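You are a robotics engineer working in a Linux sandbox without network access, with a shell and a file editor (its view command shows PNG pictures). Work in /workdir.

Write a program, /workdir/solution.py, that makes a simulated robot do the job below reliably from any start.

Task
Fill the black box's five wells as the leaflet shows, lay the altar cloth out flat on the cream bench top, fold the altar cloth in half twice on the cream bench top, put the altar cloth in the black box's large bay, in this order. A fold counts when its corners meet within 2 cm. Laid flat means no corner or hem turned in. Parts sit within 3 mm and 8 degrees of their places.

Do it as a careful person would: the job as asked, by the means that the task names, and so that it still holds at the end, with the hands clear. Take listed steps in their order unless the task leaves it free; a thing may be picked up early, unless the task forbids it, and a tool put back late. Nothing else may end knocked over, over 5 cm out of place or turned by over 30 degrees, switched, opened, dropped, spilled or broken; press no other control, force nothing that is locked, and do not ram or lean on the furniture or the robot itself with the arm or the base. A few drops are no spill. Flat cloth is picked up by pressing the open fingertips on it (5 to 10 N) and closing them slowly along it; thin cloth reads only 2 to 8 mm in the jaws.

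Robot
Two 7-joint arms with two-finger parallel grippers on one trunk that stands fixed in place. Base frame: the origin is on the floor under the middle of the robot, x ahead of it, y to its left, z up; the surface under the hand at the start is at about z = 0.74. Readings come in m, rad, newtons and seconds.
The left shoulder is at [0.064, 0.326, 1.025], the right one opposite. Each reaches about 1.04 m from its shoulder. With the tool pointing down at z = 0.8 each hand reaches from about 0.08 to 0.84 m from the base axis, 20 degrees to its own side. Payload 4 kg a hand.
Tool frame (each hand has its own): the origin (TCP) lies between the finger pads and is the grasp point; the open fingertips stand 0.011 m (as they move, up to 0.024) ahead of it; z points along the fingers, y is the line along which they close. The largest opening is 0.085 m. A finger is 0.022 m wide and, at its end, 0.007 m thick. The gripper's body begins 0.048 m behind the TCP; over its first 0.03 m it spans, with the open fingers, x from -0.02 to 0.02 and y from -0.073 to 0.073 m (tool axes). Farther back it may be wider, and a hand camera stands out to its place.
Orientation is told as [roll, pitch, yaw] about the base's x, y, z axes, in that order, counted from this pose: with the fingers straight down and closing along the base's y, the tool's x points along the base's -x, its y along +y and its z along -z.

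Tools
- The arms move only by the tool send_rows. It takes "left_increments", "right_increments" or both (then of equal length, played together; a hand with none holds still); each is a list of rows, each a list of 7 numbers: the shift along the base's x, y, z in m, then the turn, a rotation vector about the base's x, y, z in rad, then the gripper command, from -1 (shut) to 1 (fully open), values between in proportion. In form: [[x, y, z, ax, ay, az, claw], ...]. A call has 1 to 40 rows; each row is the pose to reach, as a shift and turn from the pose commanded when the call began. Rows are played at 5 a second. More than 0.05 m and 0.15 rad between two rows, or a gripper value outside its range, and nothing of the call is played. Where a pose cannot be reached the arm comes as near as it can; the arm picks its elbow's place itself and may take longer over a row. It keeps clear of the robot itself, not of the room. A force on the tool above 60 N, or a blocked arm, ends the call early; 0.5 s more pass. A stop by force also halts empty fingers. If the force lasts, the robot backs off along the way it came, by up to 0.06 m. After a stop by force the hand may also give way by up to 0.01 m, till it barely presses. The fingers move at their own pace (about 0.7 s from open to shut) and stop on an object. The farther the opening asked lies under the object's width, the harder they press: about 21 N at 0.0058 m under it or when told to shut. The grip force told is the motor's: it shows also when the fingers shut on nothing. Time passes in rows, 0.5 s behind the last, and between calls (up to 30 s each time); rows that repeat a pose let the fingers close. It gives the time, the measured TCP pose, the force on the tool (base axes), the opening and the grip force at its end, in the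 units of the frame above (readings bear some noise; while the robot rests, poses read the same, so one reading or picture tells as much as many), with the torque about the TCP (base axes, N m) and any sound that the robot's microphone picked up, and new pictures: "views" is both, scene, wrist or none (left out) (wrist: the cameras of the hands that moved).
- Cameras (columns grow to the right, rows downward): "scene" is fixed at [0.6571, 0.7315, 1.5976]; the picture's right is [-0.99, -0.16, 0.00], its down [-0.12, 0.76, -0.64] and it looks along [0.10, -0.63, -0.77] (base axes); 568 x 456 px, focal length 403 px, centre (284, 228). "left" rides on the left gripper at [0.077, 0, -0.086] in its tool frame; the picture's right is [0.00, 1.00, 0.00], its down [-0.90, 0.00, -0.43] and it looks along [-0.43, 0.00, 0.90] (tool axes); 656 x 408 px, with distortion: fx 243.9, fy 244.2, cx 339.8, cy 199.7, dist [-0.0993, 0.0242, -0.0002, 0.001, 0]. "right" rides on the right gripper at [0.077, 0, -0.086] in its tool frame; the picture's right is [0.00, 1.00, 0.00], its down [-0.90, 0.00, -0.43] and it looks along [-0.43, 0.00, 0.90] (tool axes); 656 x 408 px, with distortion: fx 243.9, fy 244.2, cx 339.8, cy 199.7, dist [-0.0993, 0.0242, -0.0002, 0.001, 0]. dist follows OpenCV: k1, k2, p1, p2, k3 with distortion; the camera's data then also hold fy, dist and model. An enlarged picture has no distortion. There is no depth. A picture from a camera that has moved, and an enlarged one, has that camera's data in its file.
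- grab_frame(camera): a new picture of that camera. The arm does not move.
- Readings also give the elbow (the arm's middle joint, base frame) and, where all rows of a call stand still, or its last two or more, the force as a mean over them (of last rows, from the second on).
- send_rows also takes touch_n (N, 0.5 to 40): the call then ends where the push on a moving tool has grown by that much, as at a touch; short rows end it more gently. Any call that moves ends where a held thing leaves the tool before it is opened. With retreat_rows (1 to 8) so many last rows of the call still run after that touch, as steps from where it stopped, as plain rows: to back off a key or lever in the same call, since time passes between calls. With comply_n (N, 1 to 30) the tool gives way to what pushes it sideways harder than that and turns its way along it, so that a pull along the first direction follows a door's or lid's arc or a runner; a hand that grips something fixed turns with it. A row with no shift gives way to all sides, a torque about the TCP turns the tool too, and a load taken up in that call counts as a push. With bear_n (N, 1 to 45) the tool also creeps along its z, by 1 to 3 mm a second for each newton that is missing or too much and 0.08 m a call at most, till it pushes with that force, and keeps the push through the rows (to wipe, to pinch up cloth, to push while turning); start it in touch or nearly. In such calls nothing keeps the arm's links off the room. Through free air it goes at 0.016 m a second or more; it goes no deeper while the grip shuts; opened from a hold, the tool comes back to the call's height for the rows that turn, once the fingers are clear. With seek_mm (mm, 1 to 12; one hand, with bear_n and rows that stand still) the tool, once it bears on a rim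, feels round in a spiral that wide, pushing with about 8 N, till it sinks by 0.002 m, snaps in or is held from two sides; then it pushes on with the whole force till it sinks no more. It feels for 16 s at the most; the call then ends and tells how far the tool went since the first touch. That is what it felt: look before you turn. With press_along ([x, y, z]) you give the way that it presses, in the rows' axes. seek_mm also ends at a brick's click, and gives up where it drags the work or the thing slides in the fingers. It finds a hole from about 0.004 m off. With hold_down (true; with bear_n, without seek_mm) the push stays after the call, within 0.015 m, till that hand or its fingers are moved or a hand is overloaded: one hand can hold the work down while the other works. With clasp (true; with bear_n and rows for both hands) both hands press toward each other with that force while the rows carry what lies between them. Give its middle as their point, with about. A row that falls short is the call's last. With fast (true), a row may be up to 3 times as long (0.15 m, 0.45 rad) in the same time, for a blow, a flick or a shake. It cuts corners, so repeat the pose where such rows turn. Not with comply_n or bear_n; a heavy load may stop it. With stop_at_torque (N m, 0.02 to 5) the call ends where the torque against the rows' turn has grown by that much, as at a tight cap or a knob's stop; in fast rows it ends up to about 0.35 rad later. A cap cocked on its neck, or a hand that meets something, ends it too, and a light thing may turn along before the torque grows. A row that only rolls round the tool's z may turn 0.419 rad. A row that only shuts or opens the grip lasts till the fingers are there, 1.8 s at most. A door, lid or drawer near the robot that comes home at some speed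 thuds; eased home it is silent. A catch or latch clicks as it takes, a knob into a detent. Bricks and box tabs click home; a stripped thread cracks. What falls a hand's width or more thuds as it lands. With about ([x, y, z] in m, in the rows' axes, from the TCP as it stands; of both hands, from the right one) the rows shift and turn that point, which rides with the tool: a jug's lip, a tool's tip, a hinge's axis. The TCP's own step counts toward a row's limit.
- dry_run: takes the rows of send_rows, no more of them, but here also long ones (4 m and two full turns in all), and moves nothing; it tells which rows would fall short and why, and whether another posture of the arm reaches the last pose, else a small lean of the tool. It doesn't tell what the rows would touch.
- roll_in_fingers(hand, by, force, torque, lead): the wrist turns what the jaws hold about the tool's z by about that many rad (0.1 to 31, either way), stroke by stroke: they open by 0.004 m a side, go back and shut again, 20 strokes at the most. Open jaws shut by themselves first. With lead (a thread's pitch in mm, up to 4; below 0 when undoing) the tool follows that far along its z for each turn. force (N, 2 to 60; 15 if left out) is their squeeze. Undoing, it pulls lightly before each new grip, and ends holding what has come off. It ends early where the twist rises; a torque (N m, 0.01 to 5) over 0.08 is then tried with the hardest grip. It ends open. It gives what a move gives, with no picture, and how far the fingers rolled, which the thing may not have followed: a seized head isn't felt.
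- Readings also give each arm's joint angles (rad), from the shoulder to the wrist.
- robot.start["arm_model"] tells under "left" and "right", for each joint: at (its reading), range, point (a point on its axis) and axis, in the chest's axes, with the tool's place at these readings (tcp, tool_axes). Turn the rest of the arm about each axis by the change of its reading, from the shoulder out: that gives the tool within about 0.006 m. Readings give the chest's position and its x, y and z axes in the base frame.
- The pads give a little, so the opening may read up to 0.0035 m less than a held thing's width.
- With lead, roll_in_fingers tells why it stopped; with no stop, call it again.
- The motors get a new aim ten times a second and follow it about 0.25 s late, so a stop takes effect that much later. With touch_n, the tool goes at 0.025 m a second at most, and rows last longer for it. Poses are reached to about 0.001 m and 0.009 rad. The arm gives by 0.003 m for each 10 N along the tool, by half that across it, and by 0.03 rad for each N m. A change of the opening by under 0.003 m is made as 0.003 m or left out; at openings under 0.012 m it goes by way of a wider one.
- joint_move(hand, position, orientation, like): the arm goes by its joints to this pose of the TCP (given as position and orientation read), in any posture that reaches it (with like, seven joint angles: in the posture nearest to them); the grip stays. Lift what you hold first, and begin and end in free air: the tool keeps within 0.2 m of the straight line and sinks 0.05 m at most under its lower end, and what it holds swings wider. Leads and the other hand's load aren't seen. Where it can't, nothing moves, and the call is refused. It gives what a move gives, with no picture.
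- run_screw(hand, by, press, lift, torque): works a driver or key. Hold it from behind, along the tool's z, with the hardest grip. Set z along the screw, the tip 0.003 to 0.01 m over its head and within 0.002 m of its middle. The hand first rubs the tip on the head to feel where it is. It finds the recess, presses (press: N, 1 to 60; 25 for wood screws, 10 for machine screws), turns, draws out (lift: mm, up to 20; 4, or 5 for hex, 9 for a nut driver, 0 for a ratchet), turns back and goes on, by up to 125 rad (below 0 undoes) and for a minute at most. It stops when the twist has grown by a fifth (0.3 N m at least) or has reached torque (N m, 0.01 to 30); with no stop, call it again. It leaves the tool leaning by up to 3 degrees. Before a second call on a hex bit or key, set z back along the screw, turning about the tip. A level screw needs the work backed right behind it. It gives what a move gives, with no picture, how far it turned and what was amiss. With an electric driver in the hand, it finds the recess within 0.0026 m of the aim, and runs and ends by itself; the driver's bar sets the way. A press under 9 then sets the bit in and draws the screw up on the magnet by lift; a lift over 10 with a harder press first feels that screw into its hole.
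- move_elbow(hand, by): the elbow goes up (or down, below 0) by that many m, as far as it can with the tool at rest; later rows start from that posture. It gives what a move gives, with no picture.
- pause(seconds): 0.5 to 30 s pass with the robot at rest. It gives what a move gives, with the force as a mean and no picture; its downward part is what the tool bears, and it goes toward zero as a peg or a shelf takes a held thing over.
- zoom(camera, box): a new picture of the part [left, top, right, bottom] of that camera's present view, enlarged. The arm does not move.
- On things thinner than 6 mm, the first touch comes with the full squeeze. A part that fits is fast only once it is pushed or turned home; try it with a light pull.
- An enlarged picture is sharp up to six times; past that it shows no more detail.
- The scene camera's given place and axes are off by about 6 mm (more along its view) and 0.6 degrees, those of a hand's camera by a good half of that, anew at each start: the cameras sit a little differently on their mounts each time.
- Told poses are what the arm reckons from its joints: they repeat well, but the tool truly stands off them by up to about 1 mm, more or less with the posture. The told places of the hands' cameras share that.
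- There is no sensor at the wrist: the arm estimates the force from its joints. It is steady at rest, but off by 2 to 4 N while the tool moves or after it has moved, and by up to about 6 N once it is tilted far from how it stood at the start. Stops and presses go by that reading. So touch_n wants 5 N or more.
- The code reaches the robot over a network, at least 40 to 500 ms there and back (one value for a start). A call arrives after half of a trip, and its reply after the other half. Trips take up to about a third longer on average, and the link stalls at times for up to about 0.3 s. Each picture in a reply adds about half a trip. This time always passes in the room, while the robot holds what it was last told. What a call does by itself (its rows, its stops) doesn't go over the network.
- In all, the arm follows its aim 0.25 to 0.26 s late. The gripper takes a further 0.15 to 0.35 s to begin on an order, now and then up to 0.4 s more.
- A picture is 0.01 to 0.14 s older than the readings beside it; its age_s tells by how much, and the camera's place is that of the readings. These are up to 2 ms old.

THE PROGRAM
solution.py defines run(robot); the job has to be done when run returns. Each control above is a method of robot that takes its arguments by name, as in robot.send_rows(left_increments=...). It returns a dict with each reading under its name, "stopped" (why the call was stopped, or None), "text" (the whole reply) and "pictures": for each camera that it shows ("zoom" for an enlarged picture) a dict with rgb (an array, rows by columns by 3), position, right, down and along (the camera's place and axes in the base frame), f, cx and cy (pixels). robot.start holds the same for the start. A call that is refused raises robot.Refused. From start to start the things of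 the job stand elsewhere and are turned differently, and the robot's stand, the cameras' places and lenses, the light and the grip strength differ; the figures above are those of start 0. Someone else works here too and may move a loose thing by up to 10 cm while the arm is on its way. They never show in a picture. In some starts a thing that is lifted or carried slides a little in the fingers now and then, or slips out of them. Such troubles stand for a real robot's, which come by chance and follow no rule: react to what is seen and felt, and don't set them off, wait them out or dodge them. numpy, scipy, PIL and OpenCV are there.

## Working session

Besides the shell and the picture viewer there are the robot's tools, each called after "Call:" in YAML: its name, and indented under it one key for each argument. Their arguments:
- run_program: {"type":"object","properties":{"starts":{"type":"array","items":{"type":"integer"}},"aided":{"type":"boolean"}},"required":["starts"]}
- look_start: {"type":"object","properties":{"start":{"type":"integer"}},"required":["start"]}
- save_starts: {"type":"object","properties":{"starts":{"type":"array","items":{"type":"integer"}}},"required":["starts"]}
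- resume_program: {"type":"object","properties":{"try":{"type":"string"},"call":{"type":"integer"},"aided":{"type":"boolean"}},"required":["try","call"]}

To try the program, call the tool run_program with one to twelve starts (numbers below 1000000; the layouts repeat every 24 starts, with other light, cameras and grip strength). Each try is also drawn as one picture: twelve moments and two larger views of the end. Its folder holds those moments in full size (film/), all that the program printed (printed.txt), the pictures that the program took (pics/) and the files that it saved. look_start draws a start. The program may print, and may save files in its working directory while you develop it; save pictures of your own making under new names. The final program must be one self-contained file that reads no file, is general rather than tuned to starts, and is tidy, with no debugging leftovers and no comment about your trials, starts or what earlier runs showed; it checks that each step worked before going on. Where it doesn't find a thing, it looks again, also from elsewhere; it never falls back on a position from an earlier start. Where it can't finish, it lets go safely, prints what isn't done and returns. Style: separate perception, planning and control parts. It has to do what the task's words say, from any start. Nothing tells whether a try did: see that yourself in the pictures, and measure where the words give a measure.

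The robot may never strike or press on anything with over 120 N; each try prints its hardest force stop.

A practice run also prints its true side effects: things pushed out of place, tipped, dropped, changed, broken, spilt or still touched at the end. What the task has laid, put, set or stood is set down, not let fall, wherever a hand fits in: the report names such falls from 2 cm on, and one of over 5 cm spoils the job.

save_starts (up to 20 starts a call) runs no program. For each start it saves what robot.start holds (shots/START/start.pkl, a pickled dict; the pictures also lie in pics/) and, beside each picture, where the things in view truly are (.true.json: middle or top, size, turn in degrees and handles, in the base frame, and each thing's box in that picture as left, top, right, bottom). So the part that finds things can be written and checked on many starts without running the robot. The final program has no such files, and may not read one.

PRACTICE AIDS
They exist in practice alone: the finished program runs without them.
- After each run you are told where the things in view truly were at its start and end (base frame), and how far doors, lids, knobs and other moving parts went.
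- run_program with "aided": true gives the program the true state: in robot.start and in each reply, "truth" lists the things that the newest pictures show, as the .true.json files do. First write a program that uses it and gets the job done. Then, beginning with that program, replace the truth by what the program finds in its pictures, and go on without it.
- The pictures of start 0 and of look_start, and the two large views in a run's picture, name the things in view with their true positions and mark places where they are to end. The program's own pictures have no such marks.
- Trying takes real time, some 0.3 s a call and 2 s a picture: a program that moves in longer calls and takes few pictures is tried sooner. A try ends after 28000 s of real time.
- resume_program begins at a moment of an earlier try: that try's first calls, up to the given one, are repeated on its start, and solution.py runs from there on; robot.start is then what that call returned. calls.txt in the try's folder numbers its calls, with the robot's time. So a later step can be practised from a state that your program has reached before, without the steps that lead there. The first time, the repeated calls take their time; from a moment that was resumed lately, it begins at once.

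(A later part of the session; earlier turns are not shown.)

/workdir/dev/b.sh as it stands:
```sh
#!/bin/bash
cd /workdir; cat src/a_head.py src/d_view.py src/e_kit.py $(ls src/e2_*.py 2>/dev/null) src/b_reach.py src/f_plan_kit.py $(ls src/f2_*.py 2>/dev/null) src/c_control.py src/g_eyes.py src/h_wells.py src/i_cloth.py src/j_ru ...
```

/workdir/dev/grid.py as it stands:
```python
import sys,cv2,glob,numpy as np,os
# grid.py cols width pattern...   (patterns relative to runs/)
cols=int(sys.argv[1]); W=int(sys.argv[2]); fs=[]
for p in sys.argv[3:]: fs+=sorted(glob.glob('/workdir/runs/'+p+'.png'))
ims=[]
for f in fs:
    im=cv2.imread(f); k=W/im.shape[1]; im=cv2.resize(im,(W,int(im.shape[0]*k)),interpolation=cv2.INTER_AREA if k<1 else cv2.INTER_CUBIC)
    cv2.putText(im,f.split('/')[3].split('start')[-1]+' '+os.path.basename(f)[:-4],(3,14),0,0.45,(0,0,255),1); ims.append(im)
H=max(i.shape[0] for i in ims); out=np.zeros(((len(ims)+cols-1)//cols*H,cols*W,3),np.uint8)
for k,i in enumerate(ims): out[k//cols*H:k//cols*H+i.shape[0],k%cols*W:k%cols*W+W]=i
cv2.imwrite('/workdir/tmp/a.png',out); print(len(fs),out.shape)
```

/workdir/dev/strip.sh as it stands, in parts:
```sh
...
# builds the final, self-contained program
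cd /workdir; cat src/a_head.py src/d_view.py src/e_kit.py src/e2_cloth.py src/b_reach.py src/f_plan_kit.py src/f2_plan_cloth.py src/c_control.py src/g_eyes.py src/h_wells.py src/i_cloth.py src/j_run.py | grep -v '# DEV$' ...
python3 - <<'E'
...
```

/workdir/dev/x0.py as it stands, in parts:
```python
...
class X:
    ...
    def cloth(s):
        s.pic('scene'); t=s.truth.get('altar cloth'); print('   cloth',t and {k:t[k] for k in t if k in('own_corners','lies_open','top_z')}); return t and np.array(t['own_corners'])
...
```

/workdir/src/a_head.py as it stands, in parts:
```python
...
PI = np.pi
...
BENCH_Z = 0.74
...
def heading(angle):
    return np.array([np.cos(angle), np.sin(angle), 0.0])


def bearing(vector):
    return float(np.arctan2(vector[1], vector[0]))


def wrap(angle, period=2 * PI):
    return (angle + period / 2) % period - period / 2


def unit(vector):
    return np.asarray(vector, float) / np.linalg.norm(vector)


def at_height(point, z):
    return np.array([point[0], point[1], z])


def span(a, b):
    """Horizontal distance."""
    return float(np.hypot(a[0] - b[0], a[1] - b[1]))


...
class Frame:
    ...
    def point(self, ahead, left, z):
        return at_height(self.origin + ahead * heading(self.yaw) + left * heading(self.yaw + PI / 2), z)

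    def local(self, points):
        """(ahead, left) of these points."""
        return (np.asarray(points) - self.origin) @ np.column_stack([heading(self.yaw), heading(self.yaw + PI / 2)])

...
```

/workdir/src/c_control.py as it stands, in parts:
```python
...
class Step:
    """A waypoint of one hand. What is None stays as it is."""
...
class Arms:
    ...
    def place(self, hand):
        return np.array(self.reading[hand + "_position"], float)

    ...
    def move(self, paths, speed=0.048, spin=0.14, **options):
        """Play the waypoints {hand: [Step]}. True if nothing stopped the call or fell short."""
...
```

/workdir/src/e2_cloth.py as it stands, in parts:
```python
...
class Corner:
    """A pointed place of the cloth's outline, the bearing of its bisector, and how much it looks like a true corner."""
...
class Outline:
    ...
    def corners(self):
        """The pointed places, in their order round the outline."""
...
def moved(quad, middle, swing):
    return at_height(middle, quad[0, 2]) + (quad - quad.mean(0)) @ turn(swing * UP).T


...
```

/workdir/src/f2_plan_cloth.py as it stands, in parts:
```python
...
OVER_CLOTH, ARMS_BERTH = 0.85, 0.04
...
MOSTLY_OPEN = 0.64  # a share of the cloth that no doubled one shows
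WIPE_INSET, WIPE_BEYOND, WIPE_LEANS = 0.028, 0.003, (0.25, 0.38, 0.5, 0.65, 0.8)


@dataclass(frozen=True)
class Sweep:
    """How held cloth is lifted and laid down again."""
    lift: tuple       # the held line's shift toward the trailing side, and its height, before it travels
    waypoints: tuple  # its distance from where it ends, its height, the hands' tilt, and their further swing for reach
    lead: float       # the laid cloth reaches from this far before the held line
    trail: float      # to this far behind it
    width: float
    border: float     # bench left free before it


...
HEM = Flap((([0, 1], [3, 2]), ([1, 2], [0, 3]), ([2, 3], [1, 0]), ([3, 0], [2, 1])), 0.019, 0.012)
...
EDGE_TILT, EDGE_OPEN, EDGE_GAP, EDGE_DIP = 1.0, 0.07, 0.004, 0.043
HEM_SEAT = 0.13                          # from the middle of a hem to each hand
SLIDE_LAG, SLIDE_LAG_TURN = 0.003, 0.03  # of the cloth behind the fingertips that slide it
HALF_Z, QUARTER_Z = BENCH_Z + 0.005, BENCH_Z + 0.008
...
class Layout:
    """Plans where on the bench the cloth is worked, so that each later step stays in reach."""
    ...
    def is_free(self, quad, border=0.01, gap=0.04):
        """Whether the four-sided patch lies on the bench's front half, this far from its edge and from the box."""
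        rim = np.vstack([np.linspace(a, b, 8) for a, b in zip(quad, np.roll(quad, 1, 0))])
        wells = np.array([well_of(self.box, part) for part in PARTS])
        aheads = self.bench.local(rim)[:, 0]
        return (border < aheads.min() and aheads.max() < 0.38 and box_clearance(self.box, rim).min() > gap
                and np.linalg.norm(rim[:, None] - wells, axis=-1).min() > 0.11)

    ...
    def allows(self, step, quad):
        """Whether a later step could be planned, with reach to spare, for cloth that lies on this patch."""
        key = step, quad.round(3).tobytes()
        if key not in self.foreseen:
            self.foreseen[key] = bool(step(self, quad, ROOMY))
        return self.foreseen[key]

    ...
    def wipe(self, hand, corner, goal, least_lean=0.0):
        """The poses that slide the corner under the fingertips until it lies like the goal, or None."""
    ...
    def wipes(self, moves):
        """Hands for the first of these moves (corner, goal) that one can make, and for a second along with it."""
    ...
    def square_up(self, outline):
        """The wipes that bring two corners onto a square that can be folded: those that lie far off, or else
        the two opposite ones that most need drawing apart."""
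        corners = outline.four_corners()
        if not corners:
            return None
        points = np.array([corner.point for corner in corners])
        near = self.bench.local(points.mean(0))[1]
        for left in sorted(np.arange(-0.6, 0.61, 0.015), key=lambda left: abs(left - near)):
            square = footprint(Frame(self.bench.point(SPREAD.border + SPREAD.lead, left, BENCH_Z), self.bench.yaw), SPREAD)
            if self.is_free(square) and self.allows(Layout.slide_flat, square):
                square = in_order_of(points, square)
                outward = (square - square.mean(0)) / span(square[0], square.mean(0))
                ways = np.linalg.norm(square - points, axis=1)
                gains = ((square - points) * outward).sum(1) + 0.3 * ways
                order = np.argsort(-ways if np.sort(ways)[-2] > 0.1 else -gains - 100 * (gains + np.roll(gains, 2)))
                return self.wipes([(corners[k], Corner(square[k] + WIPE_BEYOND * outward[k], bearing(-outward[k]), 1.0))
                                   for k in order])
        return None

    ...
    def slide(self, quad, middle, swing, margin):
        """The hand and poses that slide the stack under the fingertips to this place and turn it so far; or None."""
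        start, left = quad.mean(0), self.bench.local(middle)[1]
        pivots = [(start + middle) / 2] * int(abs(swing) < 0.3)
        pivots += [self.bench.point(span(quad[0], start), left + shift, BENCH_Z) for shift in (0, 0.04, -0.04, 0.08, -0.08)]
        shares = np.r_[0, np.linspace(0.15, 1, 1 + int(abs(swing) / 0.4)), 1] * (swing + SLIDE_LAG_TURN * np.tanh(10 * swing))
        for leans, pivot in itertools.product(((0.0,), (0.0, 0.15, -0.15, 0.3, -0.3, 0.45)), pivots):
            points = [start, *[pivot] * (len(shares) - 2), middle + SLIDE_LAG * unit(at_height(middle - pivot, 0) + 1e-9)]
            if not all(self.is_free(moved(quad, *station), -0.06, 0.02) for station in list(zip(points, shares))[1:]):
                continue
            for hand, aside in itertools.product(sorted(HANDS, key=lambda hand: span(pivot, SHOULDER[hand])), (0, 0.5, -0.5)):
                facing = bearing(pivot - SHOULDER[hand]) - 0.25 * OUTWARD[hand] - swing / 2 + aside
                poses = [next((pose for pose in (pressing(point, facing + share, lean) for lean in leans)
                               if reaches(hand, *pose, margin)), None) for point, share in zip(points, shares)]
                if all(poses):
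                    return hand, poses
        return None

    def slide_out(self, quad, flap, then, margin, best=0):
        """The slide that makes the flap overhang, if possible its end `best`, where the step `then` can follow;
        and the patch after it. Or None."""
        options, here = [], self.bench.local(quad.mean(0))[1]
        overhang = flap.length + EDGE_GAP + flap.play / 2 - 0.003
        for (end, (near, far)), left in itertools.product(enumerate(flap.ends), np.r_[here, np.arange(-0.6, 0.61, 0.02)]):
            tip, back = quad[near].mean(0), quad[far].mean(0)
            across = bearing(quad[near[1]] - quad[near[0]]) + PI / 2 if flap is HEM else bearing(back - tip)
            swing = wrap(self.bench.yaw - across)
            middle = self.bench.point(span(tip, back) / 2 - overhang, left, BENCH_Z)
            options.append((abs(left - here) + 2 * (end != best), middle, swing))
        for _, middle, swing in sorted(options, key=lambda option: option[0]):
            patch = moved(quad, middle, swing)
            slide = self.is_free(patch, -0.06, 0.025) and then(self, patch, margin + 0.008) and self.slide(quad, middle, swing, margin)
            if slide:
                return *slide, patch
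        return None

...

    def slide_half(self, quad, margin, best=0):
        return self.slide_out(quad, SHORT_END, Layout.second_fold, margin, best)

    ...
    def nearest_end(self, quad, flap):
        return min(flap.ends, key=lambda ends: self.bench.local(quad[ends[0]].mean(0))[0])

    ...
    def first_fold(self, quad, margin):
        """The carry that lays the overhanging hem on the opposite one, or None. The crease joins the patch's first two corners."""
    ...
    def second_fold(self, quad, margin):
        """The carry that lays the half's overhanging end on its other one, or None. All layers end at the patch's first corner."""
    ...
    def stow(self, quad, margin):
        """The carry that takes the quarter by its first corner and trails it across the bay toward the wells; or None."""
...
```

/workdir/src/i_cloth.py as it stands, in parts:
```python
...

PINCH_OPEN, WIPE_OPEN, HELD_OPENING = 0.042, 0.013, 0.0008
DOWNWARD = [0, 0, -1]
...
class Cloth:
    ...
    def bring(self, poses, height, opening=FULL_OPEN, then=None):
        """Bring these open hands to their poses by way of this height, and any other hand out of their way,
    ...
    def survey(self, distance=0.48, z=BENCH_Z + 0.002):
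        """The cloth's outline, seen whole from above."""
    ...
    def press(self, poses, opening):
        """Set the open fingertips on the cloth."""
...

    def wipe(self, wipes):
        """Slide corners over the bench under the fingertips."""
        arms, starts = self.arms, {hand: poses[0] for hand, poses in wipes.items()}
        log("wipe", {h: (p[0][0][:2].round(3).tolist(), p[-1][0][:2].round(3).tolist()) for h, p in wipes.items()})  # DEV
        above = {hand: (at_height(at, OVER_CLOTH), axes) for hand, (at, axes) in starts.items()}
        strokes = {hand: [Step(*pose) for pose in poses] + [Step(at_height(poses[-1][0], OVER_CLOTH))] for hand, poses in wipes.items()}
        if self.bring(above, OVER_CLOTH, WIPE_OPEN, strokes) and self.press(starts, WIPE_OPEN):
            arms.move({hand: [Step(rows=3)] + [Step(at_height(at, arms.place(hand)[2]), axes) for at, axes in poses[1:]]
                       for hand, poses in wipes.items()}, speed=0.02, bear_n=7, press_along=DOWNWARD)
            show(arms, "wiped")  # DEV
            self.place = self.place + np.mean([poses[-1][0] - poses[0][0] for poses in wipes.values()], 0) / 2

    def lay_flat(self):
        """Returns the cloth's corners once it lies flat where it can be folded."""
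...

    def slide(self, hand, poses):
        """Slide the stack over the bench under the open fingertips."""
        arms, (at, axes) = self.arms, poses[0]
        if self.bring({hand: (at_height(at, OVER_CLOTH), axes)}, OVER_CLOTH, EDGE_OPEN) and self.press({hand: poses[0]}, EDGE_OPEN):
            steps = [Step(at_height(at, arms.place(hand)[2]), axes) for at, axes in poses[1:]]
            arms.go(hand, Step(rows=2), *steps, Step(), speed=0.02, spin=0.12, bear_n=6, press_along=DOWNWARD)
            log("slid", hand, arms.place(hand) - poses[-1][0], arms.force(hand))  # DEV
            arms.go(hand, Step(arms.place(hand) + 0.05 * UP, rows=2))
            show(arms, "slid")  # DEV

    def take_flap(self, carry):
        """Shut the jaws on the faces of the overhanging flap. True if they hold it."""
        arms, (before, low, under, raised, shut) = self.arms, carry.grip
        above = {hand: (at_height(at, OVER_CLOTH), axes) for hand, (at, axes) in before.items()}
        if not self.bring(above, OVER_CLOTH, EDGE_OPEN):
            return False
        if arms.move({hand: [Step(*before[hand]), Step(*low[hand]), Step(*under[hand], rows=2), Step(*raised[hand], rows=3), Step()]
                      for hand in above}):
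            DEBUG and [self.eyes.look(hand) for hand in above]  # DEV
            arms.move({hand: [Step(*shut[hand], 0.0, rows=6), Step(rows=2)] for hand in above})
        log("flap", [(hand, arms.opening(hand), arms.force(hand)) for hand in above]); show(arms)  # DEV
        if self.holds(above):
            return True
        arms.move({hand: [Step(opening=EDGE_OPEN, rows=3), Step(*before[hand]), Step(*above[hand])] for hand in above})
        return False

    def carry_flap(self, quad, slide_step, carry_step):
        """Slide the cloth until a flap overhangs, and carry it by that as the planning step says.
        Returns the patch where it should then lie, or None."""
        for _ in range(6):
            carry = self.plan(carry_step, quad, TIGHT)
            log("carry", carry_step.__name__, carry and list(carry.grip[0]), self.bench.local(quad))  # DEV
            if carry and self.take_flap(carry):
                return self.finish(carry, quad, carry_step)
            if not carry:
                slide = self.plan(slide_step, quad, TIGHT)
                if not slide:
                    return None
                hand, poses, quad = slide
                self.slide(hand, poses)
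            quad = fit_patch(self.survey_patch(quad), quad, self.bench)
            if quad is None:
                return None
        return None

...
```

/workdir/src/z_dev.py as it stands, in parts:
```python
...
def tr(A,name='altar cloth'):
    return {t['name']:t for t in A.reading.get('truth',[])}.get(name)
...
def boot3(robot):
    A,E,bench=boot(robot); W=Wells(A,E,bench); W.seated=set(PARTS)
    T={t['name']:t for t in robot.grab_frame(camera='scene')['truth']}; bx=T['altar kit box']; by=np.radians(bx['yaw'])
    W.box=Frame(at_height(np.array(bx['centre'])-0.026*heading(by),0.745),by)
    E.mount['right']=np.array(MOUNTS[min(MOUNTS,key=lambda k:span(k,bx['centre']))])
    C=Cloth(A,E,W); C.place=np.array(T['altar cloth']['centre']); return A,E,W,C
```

View /workdir/tmp/a.png

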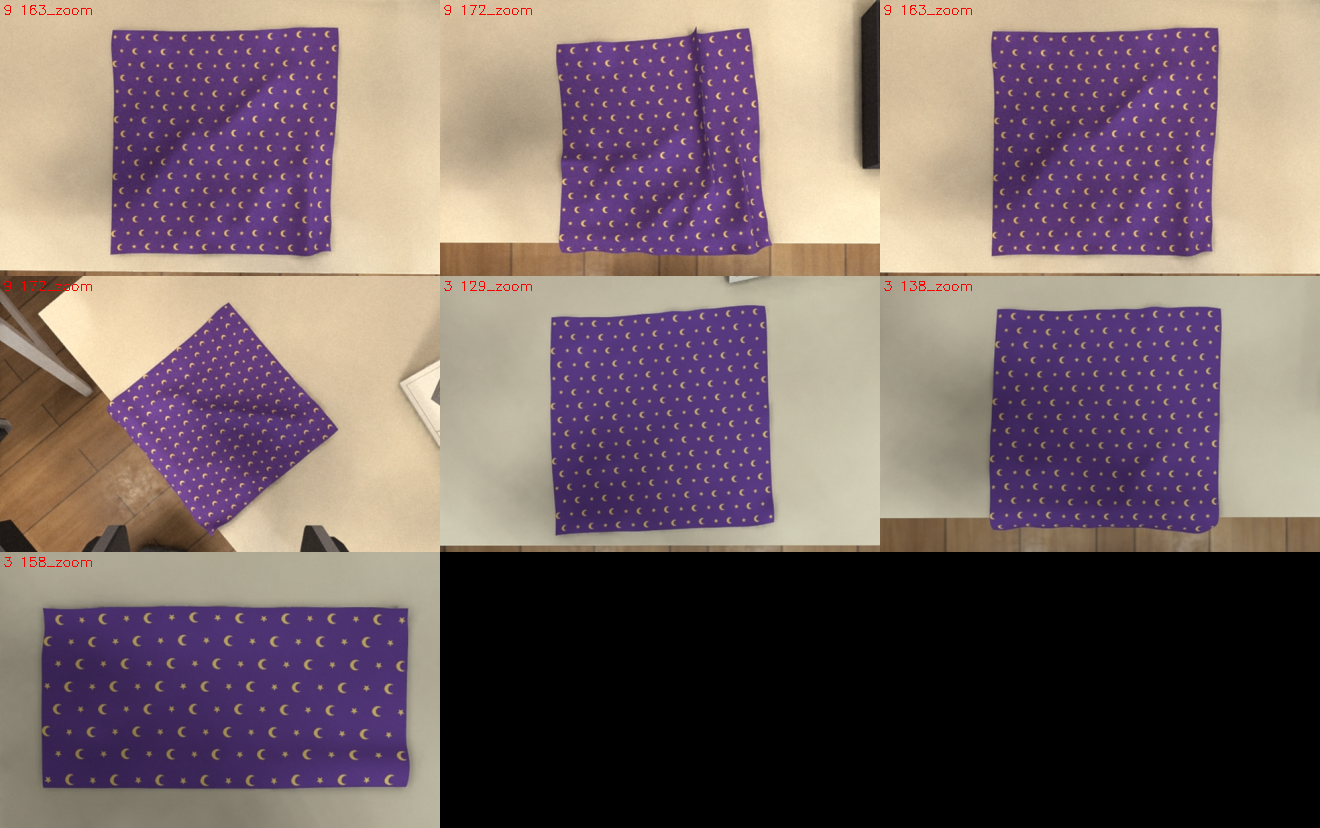

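```bash
cd /workdir; python3 - <<'E'
p='src/f2_plan_cloth.py'; s=open(p).read()
a=s.index("    def slide_out(self"); b=s.index("    def slide_half(self")
s=s[:a]+'''    def placing(self, quad, flap, ends, left):
        """The middle and the turn with which the cloth's flap overhangs at this place along the edge."""
        tip, back = (quad[corners] for corners in ends)
        across = bearing(tip[1] - tip[0]) + PI / 2 if flap is HEM else bearing(back.mean(0) - tip.mean(0))
        overhang = flap.length + EDGE_GAP + flap.play / 2 - 0.003
        return self.bench.point(span(tip.mean(0), back.mean(0)) / 2 - overhang, left, BENCH_Z), wrap(self.bench.yaw - across)

    def slide_out(self, quad, flap, then, margin, best=0):
        """The slide that makes the flap overhang, if possible its end `best`, where the step `then` can follow; or None."""
        here = self.bench.local(quad.mean(0))[1]
        options = itertools.product(range(len(flap.ends)), np.r_[here, np.arange(-0.6, 0.61, 0.02)])
        for end, left in sorted(options, key=lambda option: abs(option[1] - here) + 2 * (option[0] != best)):
            middle, swing = self.placing(quad, flap, flap.ends[end], left)
            patch = moved(quad, middle, swing)
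            if self.is_free(patch, -0.06, 0.025) and then(self, patch, margin + 0.008):
                strokes = self.slide(quad, middle, swing, margin)
                if strokes:
                    return Slide(strokes, EDGE_OPEN, patch)
        return None

    def foldable(self, quad, margin, shift=0.0):
        """Where the flat cloth lies once it is drawn straight over the edge and shifted along it, if it can be folded there."""
        middle, swing = self.placing(quad, HEM, self.nearest_end(quad, HEM), self.bench.local(quad.mean(0))[1] + shift)
        patch = moved(quad, middle, swing)
        return abs(swing) < 0.2 and self.is_free(patch, -0.06, 0.025) and self.first_fold(patch, margin + 0.008) and [patch]

    def slide_flat(self, quad, margin):
        """The slide that makes a hem overhang, or None. One layer would buckle if pushed, so it is drawn by the near corners."""
        def seat(cloth, k, lag):
            inward = bearing(cloth.mean(0) - cloth[k])
            return Corner(cloth[k] + (0.035 - lag) * heading(self.bench.yaw) - lag * heading(inward), inward, 1.0)

        for shift in (0.0, -0.015, 0.015, -0.03, 0.03, -0.045, 0.045):
            for patch in self.foldable(quad, margin, shift) or []:
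                strokes = self.wipes([(seat(quad, k, 0.0), seat(patch, k, 0.002)) for k in self.nearest_end(quad, HEM)[0]])
                if strokes and len(strokes) == 2:
                    return Slide(strokes, WIPE_OPEN, patch)
        return None

'''+s[b:]
s=s.replace('''"""The hand and poses that slide the stack under the fingertips to this place and turn it so far; or None."""''','''"""The poses {hand: poses} that slide the stack under the fingertips to this place and turn it so far; or None."""''')
s=s.replace("                    return hand, poses\n","                    return {hand: poses}\n")
s=s.replace("self.allows(Layout.slide_flat, square)","self.allows(Layout.foldable, square)")
s=s.replace('''@dataclass
class Carry:''','''@dataclass
class Slide:
    """The poses {hand: poses} of fingertips that press on the cloth with this opening, and where it then lies."""
    strokes: dict
    opening: float
    patch: np.ndarray


@dataclass
class Carry:''')
s=s.replace("WIPE_INSET, WIPE_BEYOND, WIPE_LEANS = 0.028, 0.003, (","WIPE_OPEN, WIPE_INSET, WIPE_BEYOND, WIPE_LEANS = 0.013, 0.028, 0.003, (")
open(p,'w').write(s)
p='src/i_cloth.py'; s=open(p).read()
s=s.replace("PINCH_OPEN, WIPE_OPEN, HELD_OPENING = 0.042, 0.013, 0.0008","PINCH_OPEN, HELD_OPENING = 0.042, 0.0008")
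a=s.index("    def slide(self, hand, poses)"); b=s.index("    def take_flap(self")
s=s[:a]+s[b:]
s=s.replace('''    def wipe(self, wipes):
        """Slide corners over the bench under the fingertips."""''','''    def wipe(self, wipes, opening=WIPE_OPEN):
        """Slide the cloth over the bench under the fingertips."""''')
s=s.replace('''        if self.bring(above, OVER_CLOTH, WIPE_OPEN, strokes) and self.press(starts, WIPE_OPEN):
            arms.move({hand: [Step(rows=3)] + [Step(at_height(at, arms.place(hand)[2]), axes) for at, axes in poses[1:]]
                       for hand, poses in wipes.items()}, speed=0.02, bear_n=7, press_along=DOWNWARD)
''','''        if self.bring(above, OVER_CLOTH, opening, strokes) and self.press(starts, opening):
            arms.move({hand: [Step(rows=3), *(Step(at_height(at, arms.place(hand)[2]), axes) for at, axes in poses[1:]), Step()]
                       for hand, poses in wipes.items()}, speed=0.02, spin=0.12, bear_n=7, press_along=DOWNWARD)
''')
s=s.replace('''                hand, poses, quad = slide
                self.slide(hand, poses)
''','''                self.wipe(slide.strokes, slide.opening)
                quad = slide.patch
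''')
open(p,'w').write(s)
E
cat > dev/e63.py <<'E'
DEBUG=False; STOP=9; LOUD[0]=True
def run(robot):
    A,E,W,C=boot3(robot); CAP[0]=A.reading['time_s']+220
    q=C.lay_flat(); q=C.first_fold(q); q=C.second_fold(q); C.stow(q)
E
dev/b.sh e63
```

```text
(no output)
```

Call:
resume_program:
  try: "088_start9"
  call: 128
  aided: true

```text
start 9: the program ran to its end; ended at 413 s after 72 calls; force stops 0; side effects: none; picture: runs/098_start9/film.png
truly, at the start (base frame, m): altar kit box middle [0.701, -0.363, 0.757], turned -89.0 degrees; votive candle middle [0.539, -0.362, 0.769], turned -97.0 degrees; moon oil bottle middle [0.569, -0.167, 0.779], turned -83.0 degrees; rose salt jar middle [0.67, -0.577, 0.771], turned -113.0 degrees; jade point middle [0.536, -0.31, 0.776], turned -61.0 degrees; incense tube middle [0.542, -0.476, 0.772], turned -73.0 degrees; altar cloth middle [0.677, 0.299, 0.761], its own corners [[0.578, 0.373, 0.742], [0.596, 0.225, 0.741], [0.648, 0.178, 0.741], [0.799, 0.33, 0.741]], 33% lying open; cream bench top top [0.85, 0.0, 0.74], turned 180.0 degrees; black box's large bay top [0.701, -0.337, 0.744], turned -179.0 degrees
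truly, at the end (base frame, m): altar kit box middle [0.702, -0.36, 0.757], turned -89.0 degrees; votive candle middle [0.785, -0.464, 0.781], turned -147.0 degrees; moon oil bottle middle [0.743, -0.465, 0.791], turned -83.0 degrees; rose salt jar middle [0.701, -0.465, 0.783], turned -113.0 degrees; jade point middle [0.661, -0.465, 0.788], turned -60.0 degrees; incense tube middle [0.621, -0.465, 0.784], turned -73.0 degrees; altar cloth middle [0.72, -0.326, 0.757], its own corners [[0.629, -0.399, 0.75], [0.634, -0.406, 0.75], [0.636, -0.411, 0.745], [0.767, -0.269, 0.745]], 28% lying open; cream bench top top [0.85, 0.0, 0.74], turned 180.0 degrees; black box's large bay top [0.702, -0.334, 0.744], turned -179.0 degrees
vey open 0.51 top 0.75 (465 102 -6) (776 104 10) (773 107 1) (465 98 -12) 311 308 7 10 312 308
[323.4] fit [0.6187, 0.0249, 0.0139] [0.0008, 0.0018, 0.0035]
[323.4] carry second_fold ['left'] [[-0.0266, -0.0544], [0.2875, -0.0492], [0.2848, 0.1034], [-0.0309, 0.0999]]
[335.4] flap [('left', 0.0024, ([2.1, 1.1, 0.8]))]
[335.4]  open 0.51 top 0.756 (460 101 8) (775 104 10) (773 107 1) (458 96 -3) 315 313 12 10 317 315
[338.2] lifted True open 0.31 top 0.896 (572 84 134) (775 104 10) (773 107 1) (559 54 131) 239 242 33 10 253 256
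[338.2] [([-0.3, -0.6,  1.2])]
[340.9] laid True open 0.26 top 0.784 (776 85 27) (776 104 10) (773 108 1) (699 2 23) 25 35 113 10 128 131
[340.9] [([-1. ,  0.4,  3.8])]
[350.7] left open 0.26 top 0.764 (781 105 5) (777 106 5) (773 108 1) (696 -6 5) 4 9 140 6 138 138
[354.2] survey open 0.26 top 0.764 (781 105 5) (777 106 5) (773 108 1) (696 -6 5) 4 9 140 6 138 138
[354.2] neat? [0.1626, 0.1587, 0.1522, 0.1516] 0.003 gaps [0.003, 0.003] [[0.7821, 0.1055], [0.6195, 0.1047], [0.6289, -0.0538], [0.781, -0.0461]]
[354.2] beyond [0.0073]
[357.2] carry stow None [[0.2921, 0.1055], [0.1295, 0.1047], [0.1389, -0.0538], [0.291, -0.0461]]
[357.2] wipe {'left': ([0.704, 0.03], [0.556, 0.028])}
[372.9] wiped open 0.27 top 0.758 (447 26 -1) (450 26 -2) (453 21 -11) (588 44 7) 3 13 142 11 139 138
[377.2] survey open 0.27 top 0.759 (446 26 -2) (449 25 -3) (453 20 -13) (587 44 5) 3 14 142 12 140 137
[377.2] fit [0.5581, 0.0271, 0.009] [0.0012, 0.0021, 0.0042]
[377.2] carry stow ['right'] [[-0.043, 0.0292], [0.0713, -0.0864], [0.178, 0.0312], [0.0661, 0.1344]]
[388.5] flap [('right', 0.0036, ([-1.4,  0.4,  5.5]))]
[388.5]  open 0.27 top 0.773 (448 26 33) (451 25 30) (453 19 27) (582 45 5) 4 10 138 7 135 133
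[394.1] lifted True open 0.13 top 1.015 (739 -299 275) (741 -300 272) (746 -304 268) (749 -287 23) 4 11 252 8 249 246
[394.1] [([-1.5,  0. , -1.3])]
[394.1] box seen Frame(origin=([ 0.7033087 , -0.33311888,  0.745     ]), yaw=(-1.5726239950440093))
[398.5] laid True open 0.25 top 0.806 (659 -380 66) (661 -381 63) (666 -386 60) (767 -269 5) 4 11 166 8 165 164
[398.5] [([-0.9,  0.1,  0.4])]
[410.1] left open 0.28 top 0.796 (629 -399 10) (634 -406 10) (636 -411 5) (767 -269 5) 9 15 190 7 191 193
[412.0] survey open 0.28 top 0.796 (629 -399 10) (634 -406 10) (636 -411 5) (767 -269 5) 9 15 190 7 191 193
[412.0] neat? [0.1947, 0.1807, 0.1951, 0.1807] 0.0303 gaps [0.005, 0.0097] [[0.6292, -0.4089], [0.8239, -0.4078], [0.8232, -0.2271], [0.6282, -0.2282]]
```

```bash
cd /workdir; head -22 runs/098_start9/log.txt | cut -c1-200; grep -h -B0 "flap" runs/08[4-9]_*/printed.txt runs/09*/log.txt 2>/dev/null | cut -c1-90 | head -60; python3 dev/grid.py 3 440 '098_start9/pics/*zoom'
```

```text
[241.1] survey open 0.99 top 0.754 (513 303 1) (521 -3 1) (832 -11 1) (826 303 1) 306 448 313 311 432 314
[241.1] flat? True 0.94 dep 0.005 (823 299 m0.9) (516 302 m1.0) (521 -0 m0.8) (826 -8 m0.8)
[241.1] wipe {'left': ([0.538, 0.022], [0.533, -0.11]), 'right': ([0.806, 0.011], [0.813, -0.11])}
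[252.5] wiped open 1.0 top 0.748 (509 177 1) (525 -140 1) (839 -127 1) (824 186 1) 317 449 315 314 442 313
[257.1] survey open 1.0 top 0.749 (509 177 1) (524 -139 1) (835 -130 1) (825 184 1) 316 448 316 311 442 314
[257.1] flat? True 0.96 dep 0.005 (821 180 m0.8) (512 175 m1.0) (523 -136 m0.8) (829 -129 m0.9)
[257.1] carry first_fold None [[0.0232, 0.175], [0.0278, -0.1379], [0.3418, -0.1306], [0.3327, 0.1834]]
[257.1] wipe {'left': ([0.568, 0.156], [0.515, 0.159]), 'right': ([0.572, -0.118], [0.515, -0.117])}
[267.0] wiped open 0.99 top 0.747 (467 181 -14) (472 -133 -13) (782 -129 1) (776 185 1) 314 442 309 310 440 314
[270.4] survey open 0.98 top 0.747 (469 181 -20) (472 -133 -15) (780 -130 1) (774 185 1) 314 440 306 308 439 315
[270.4] fit [0.6174, 0.0247, -0.0025] [0.0013, 0.0023, 0.0041]
[270.4] carry first_fold ['left', 'right'] [[-0.0281, 0.1799], [-0.0289, -0.1331], [0.2852, -0.1312], [0.2816, 0.1829]]
[282.9] flap [('left', 0.002, ([1.2, 0.7, 2.4])), ('right', 0.0015, ([-3.4, -1.1,  1.8]))]
[282.9]  open 0.98 top 0.757 (458 171 17) (462 -131 16) (777 -130 1) (771 185 1) 302 439 314 315 442 315
[286.7] lifted True open 0.56 top 0.894 (604 175 154) (611 -134 150) (777 -130 1) (772 185 1) 309 383 227 223 387 315
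[286.7] [([-0.1, -0.3,  0.9]), ([-2.2,  0.6, -1.4])]
[289.6] laid True open 0.51 top 0.78 (729 177 40) (734 -132 37) (775 -131 1) (779 183 1) 309 314 64 55 320 314
[289.6] [([ 0.1,  0.2, -0.1]), ([0. , 1.4, 1.1])]
[302.8] left open 0.51 top 0.751 (783 180 4) (769 -133 10) (773 -131 1) (779 183 1) 313 311 6 10 316 314
[305.7] survey open 0.51 top 0.751 (783 180 4) (769 -133 10) (773 -131 1) (779 183 1) 313 311 6 10 316 314
[305.7] neat? [0.3142, 0.1526, 0.3157, 0.1543] 0.0036 gaps [0.0, 0.0, 0.004, 0.0] [[0.6278, 0.1851], [0.6171, -0.1288], [0.7695, -0.1339], [0.7821, 0.1816]]
[305.7] beyond [0.0026, 0.0105]
[282.7] flap left 0.0029 [0.9, -0.7, 1.6] [0.909, 1.038, -0.052, 2.206, 2.239, 1.091, -1.6
--
[339.8] flap right 0.005 [-0.5, -0.1, 6.9] [1.07, 1.047, -0.028, 1.927, 1.993, 0.958, -1.3
--
[239.8] flap left 0.0029 [2.5, -0.6, -0.8] [0.906, 1.077, -0.307, 2.182, 2.044, 1.278, -1.
--
[289.0] flap right 0.0051 [3.3, -0.2, 6.6] [1.309, 1.04, 0.182, 2.077, 1.991, 0.857, -1.61
--
[253.5] flap left 0.0024 [-0.3, 1.7, 0.1] [1.035, 1.051, -0.171, 2.108, 1.979, 1.14, -1.51
--
[303.5] flap right 0.0048 [2.8, -0.4, 4.1] [1.157, 1.038, 0.033, 2.171, 2.11, 1.025, -1.65
--
[255.7] flap left 0.0024 [0.2, -0.8, -1.2] [1.031, 1.049, -0.173, 2.11, 1.99, 1.136, -1.51
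--
[277.5] flap right 0.0027 [0.1, 0.8, -0.8] [1.065, 1.042, -0.122, 2.129, 2.005, 1.103, -1.
--
[327.3] flap right 0.0056 [2.1, 1.1, 4.7] [1.21, 1.035, 0.059, 2.122, 1.979, 0.97, -1.613]
--
[241.0] flap left 0.0023 [1.8, -2.5, -1.3] [1.119, 1.038, 0.12, 2.059, 2.103, 0.888, -1.58
--
[294.6] flap right 0.0048 [2.6, 3.3, 4.8] [1.023, 1.04, -0.023, 2.049, 2.098, 1.011, -1.51
--
[222.7] flap left 0.0028 [1.4, 2.3, 2.6] [0.876, 1.096, -0.239, 2.334, 2.206, 1.335, -1.67
--
[270.9] flap right 0.0063 [-2.7, 1.5, 3.5] [1.22, 1.042, 0.0, 1.969, 1.876, 0.963, -1.428]
--
[229.0] flap right 0.0024 [1.9, 0.3, -2.5] [1.094, 1.042, -0.077, 2.136, 2.023, 1.079, -1.
--
[278.4] flap right 0.0053 [5.6, 1.3, 4.7] [1.222, 1.037, 0.061, 2.103, 1.939, 0.967, -1.59
--
[293.2] flap left 0.0024 [-0.7, -0.9, 1.7] [1.025, 1.054, -0.183, 2.117, 1.998, 1.155, -1.
--
[346.5] flap right 0.0048 [0.9, 0.8, 5.9] [1.204, 1.035, 0.051, 2.126, 2.014, 0.984, -1.61
--
[236.6] flap right 0.0025 [2.7, -0.3, 0.6] [1.1, 1.037, 0.086, 2.039, 2.065, 0.902, -1.543
--
[286.5] flap right 0.0048 [2.9, -1.5, 5.3] [0.997, 1.042, -0.082, 2.007, 2.0, 1.038, -1.43
--
[246.3] flap left 0.0029 [-1.5, -0.9, 1.2] [1.134, 1.04, 0.103, 2.005, 1.967, 0.888, -1.51
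--
[296.7] flap right 0.0047 [0.8, -0.6, 6.7] [0.939, 1.04, -0.119, 2.068, 2.152, 1.08, -1.47
--
[255.5] flap left 0.0024 [-1.8, 0.1, 2.6] [0.995, 1.051, -0.175, 2.201, 2.072, 1.178, -1.5
--
[310.2] flap right 0.0048 [1.9, 1.8, 8.7] [1.143, 1.04, -0.08, 2.023, 1.885, 1.054, -1.464
--
[286.8] flap right 0.0028 [-2.2, 0.1, 1.9] [1.229, 1.04, 0.124, 2.157, 2.053, 0.929, -1.68
--
[216.1] flap [('left', 0.002, ([ 0.3, -0.8,  3.6])), ('right', 0.002, ([5.4, 0.5, 4.9]))]
--
[216.7] flap [('left', 0.002, ([ 1. , -1.2,  4.8])), ('right', 0.002, ([ 3.8, -0.6,  3.8])
--
[216.3] flap [('left', 0.0016, ([ 0.5, -1.7,  1.7])), ('right', 0.0016, ([ 2.9,  0.7, -0.1
--
[282.9] flap [('left', 0.002, ([1.2, 0.7, 2.4])), ('right', 0.0015, ([-3.4, -1.1,  1.8]))]
--
[335.4] flap [('left', 0.0024, ([2.1, 1.1, 0.8]))]
--
[388.5] flap [('right', 0.0036, ([-1.4,  0.4,  5.5]))]
8 (828, 1320, 3)
```

View /workdir/tmp/a.png

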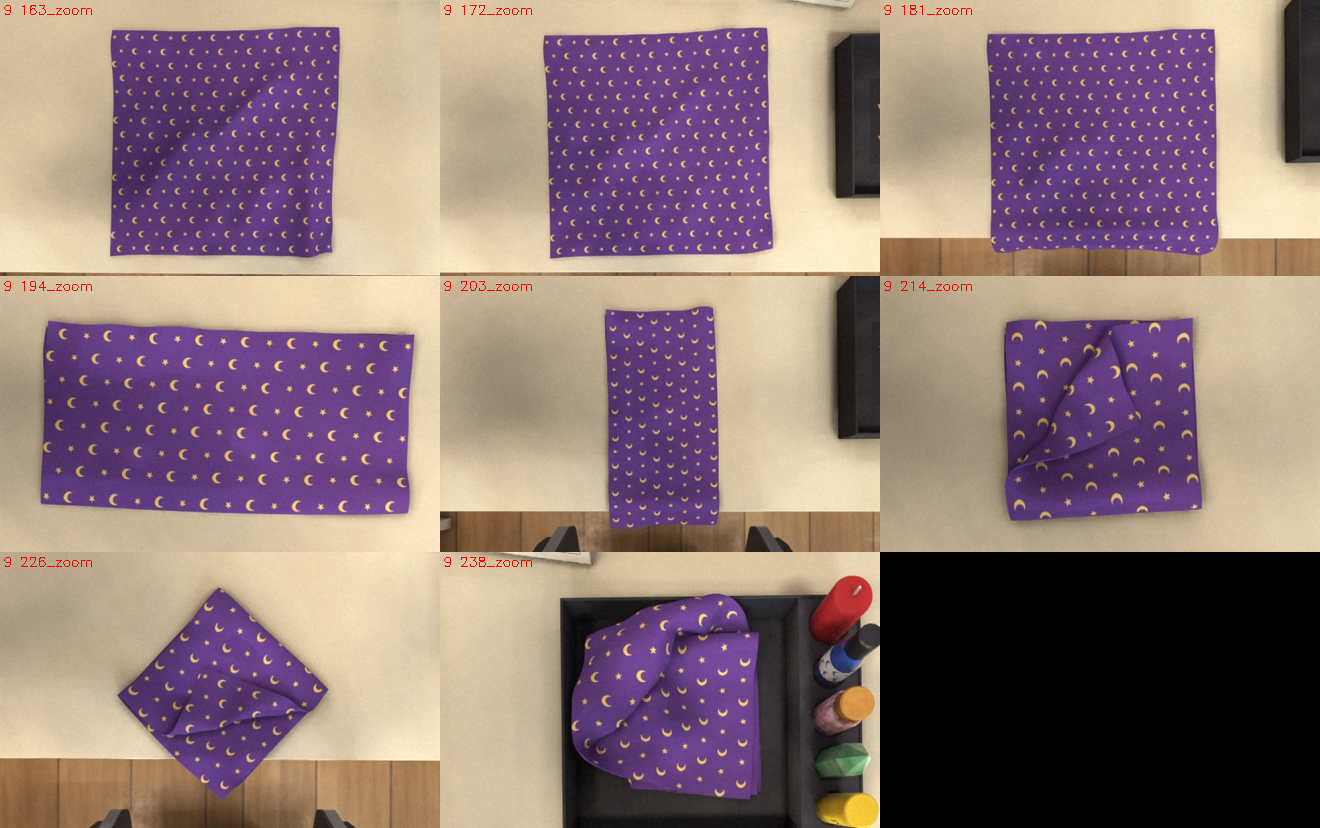

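```bash
cd /workdir; for f in runs/088_*/printed.txt; do echo $f; grep -A3 "flap [lr]" $f | head -4 | tail -2 | cut -c1-150; done
```

```text
runs/088_start0/printed.txt
[280.4] lifted True 0.0027 [0.274, 0.848, -0.684, 1.285, 0.822, 1.038, 0.471]
[280.4]  open 0.31 top 0.895 (777 -78 1) (566 -39 127) (578 -62 136) (779 -80 2) 249 241 3 27 250 242
runs/088_start10/printed.txt
[244.3] lifted True 0.0028 [0.321, 0.913, -0.562, 1.08, 0.707, 1.066, 0.649]
[244.3]  open 0.3 top 0.893 (624 55 131) (830 75 7) (829 77 9) (626 57 124) 241 240 8 3 236 234
runs/088_start12/printed.txt
[226.0] lifted True 0.0028 [0.143, 0.764, -0.663, 1.443, 0.77, 0.913, 0.574]
[226.0]  open 0.31 top 0.889 (563 101 126) (781 131 8) (777 132 8) (565 103 124) 250 246 3 4 247 243
runs/088_start13/printed.txt
[232.1] lifted True 0.0024 [0.288, 0.85, -0.665, 1.269, 0.805, 1.04, 0.492]
[232.1]  open 0.31 top 0.895 (782 -74 1) (568 -15 118) (572 -54 136) (781 -77 2) 251 250 3 43 250 249
runs/088_start15/printed.txt
[296.1] lifted True 0.0024 [0.253, 0.869, -0.738, 1.269, 0.862, 1.072, 0.442]
[296.1]  open 0.3 top 0.895 (569 52 134) (778 79 7) (777 79 8) (573 55 128) 246 245 8 1 239 238
runs/088_start2/printed.txt
[239.9] lifted True 0.0025 [0.321, 0.93, -0.585, 1.051, 0.73, 1.094, 0.634]
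[239.9]  open 0.3 top 0.894 (830 -77 1) (626 -10 115) (624 -36 126) (833 -80 2) 243 244 4 28 246 247
runs/088_start3/printed.txt
runs/088_start4/printed.txt
runs/088_start5/printed.txt
[249.4] lifted True 0.0025 [0.307, 0.929, -0.607, 1.073, 0.759, 1.101, 0.567]
[249.4]  open 0.31 top 0.892 (616 48 134) (819 91 9) (829 83 7) (625 70 130) 242 250 24 13 230 239
runs/088_start7/printed.txt
runs/088_start8/printed.txt
[258.8] lifted True 0.0024 [0.222, 0.822, -0.691, 1.34, 0.82, 1.002, 0.485]
[258.8]  open 0.32 top 0.892 (778 -50 1) (567 9 119) (577 -33 132) (780 -52 2) 249 241 3 45 251 242
runs/088_start9/printed.txt
[290.2] lifted True 0.0024 [0.337, 0.806, -0.503, 1.274, 0.651, 0.977, 0.583]
[290.2]  open 0.29 top 0.896 (575 44 142) (783 54 4) (783 60 7) (579 50 138) 250 248 8 7 244 243
```

```bash
cd /workdir; python3 - <<'E'
p='src/f2_plan_cloth.py'; s=open(p).read()
s=s.replace('''        tip, back = quad[near].mean(0), quad[far].mean(0)
        creased =''','''        tip, back = (quad[k] + END_SEAT * unit(quad[creased] - quad[k]) for k, creased in (near, far))
        creased =''')
s=s.replace("HEM_SEAT = 0.13                          # from the middle of a hem to each hand","HEM_SEAT, END_SEAT = 0.13, 0.052         # from the middle of a hem to each hand; from a half's open corner to the hand")
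open(p,'w').write(s)
E
grep -n "" runs/098_start9/calls.txt | sed -n '160,180p' | cut -c1-60
cat > dev/e64.py <<'E'
DEBUG=True; STOP=9; LOUD[0]=True
def half_model(C):
    o=C.survey(0.38,HALF_Z); q=o.quad(); c=np.array(tr(C.arms)['own_corners'])
    d=np.array([min(span(p,k) for k in c) for p in q])
    return next(np.roll(q,-k,0) for k in range(4) if d[k]>0.08 and d[(k+1)%4]>0.08)
def run(robot):
    A,E,W,C=boot3(robot); CAP[0]=A.reading['time_s']+220
    q=C.second_fold(half_model(C))
E
dev/b.sh e64
```

```text
160:160 305.9 s grab_frame
161:161 306.2 s zoom
162:162 310.6 s send_rows
163:163 310.8 s dry_run
164:164 312.0 s send_rows
165:165 314.1 s send_rows
166:166 319.1 s send_rows
167:167 323.4 s send_rows
168:168 323.6 s grab_frame
169:169 323.9 s zoom
170:170 330.4 s send_rows
171:171 333.1 s send_rows
172:172 335.4 s send_rows
173:173 338.2 s send_rows
174:174 340.9 s send_rows
175:175 346.0 s send_rows
176:176 350.7 s joint_move
177:177 354.2 s send_rows
178:178 354.4 s grab_frame
179:179 354.7 s zoom
180:180 357.2 s send_rows
```

```bash
cd /workdir; cat dev/cap.py; sed -i 's/^CAP\[0\]=.*/CAP[0]=480; DEBUG=True; STOP=9/' dev/cap.py; cat dev/cap.py; dev/b.sh cap
```

```text
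CAP[0]=520
CAP[0]=480; DEBUG=True; STOP=9
```

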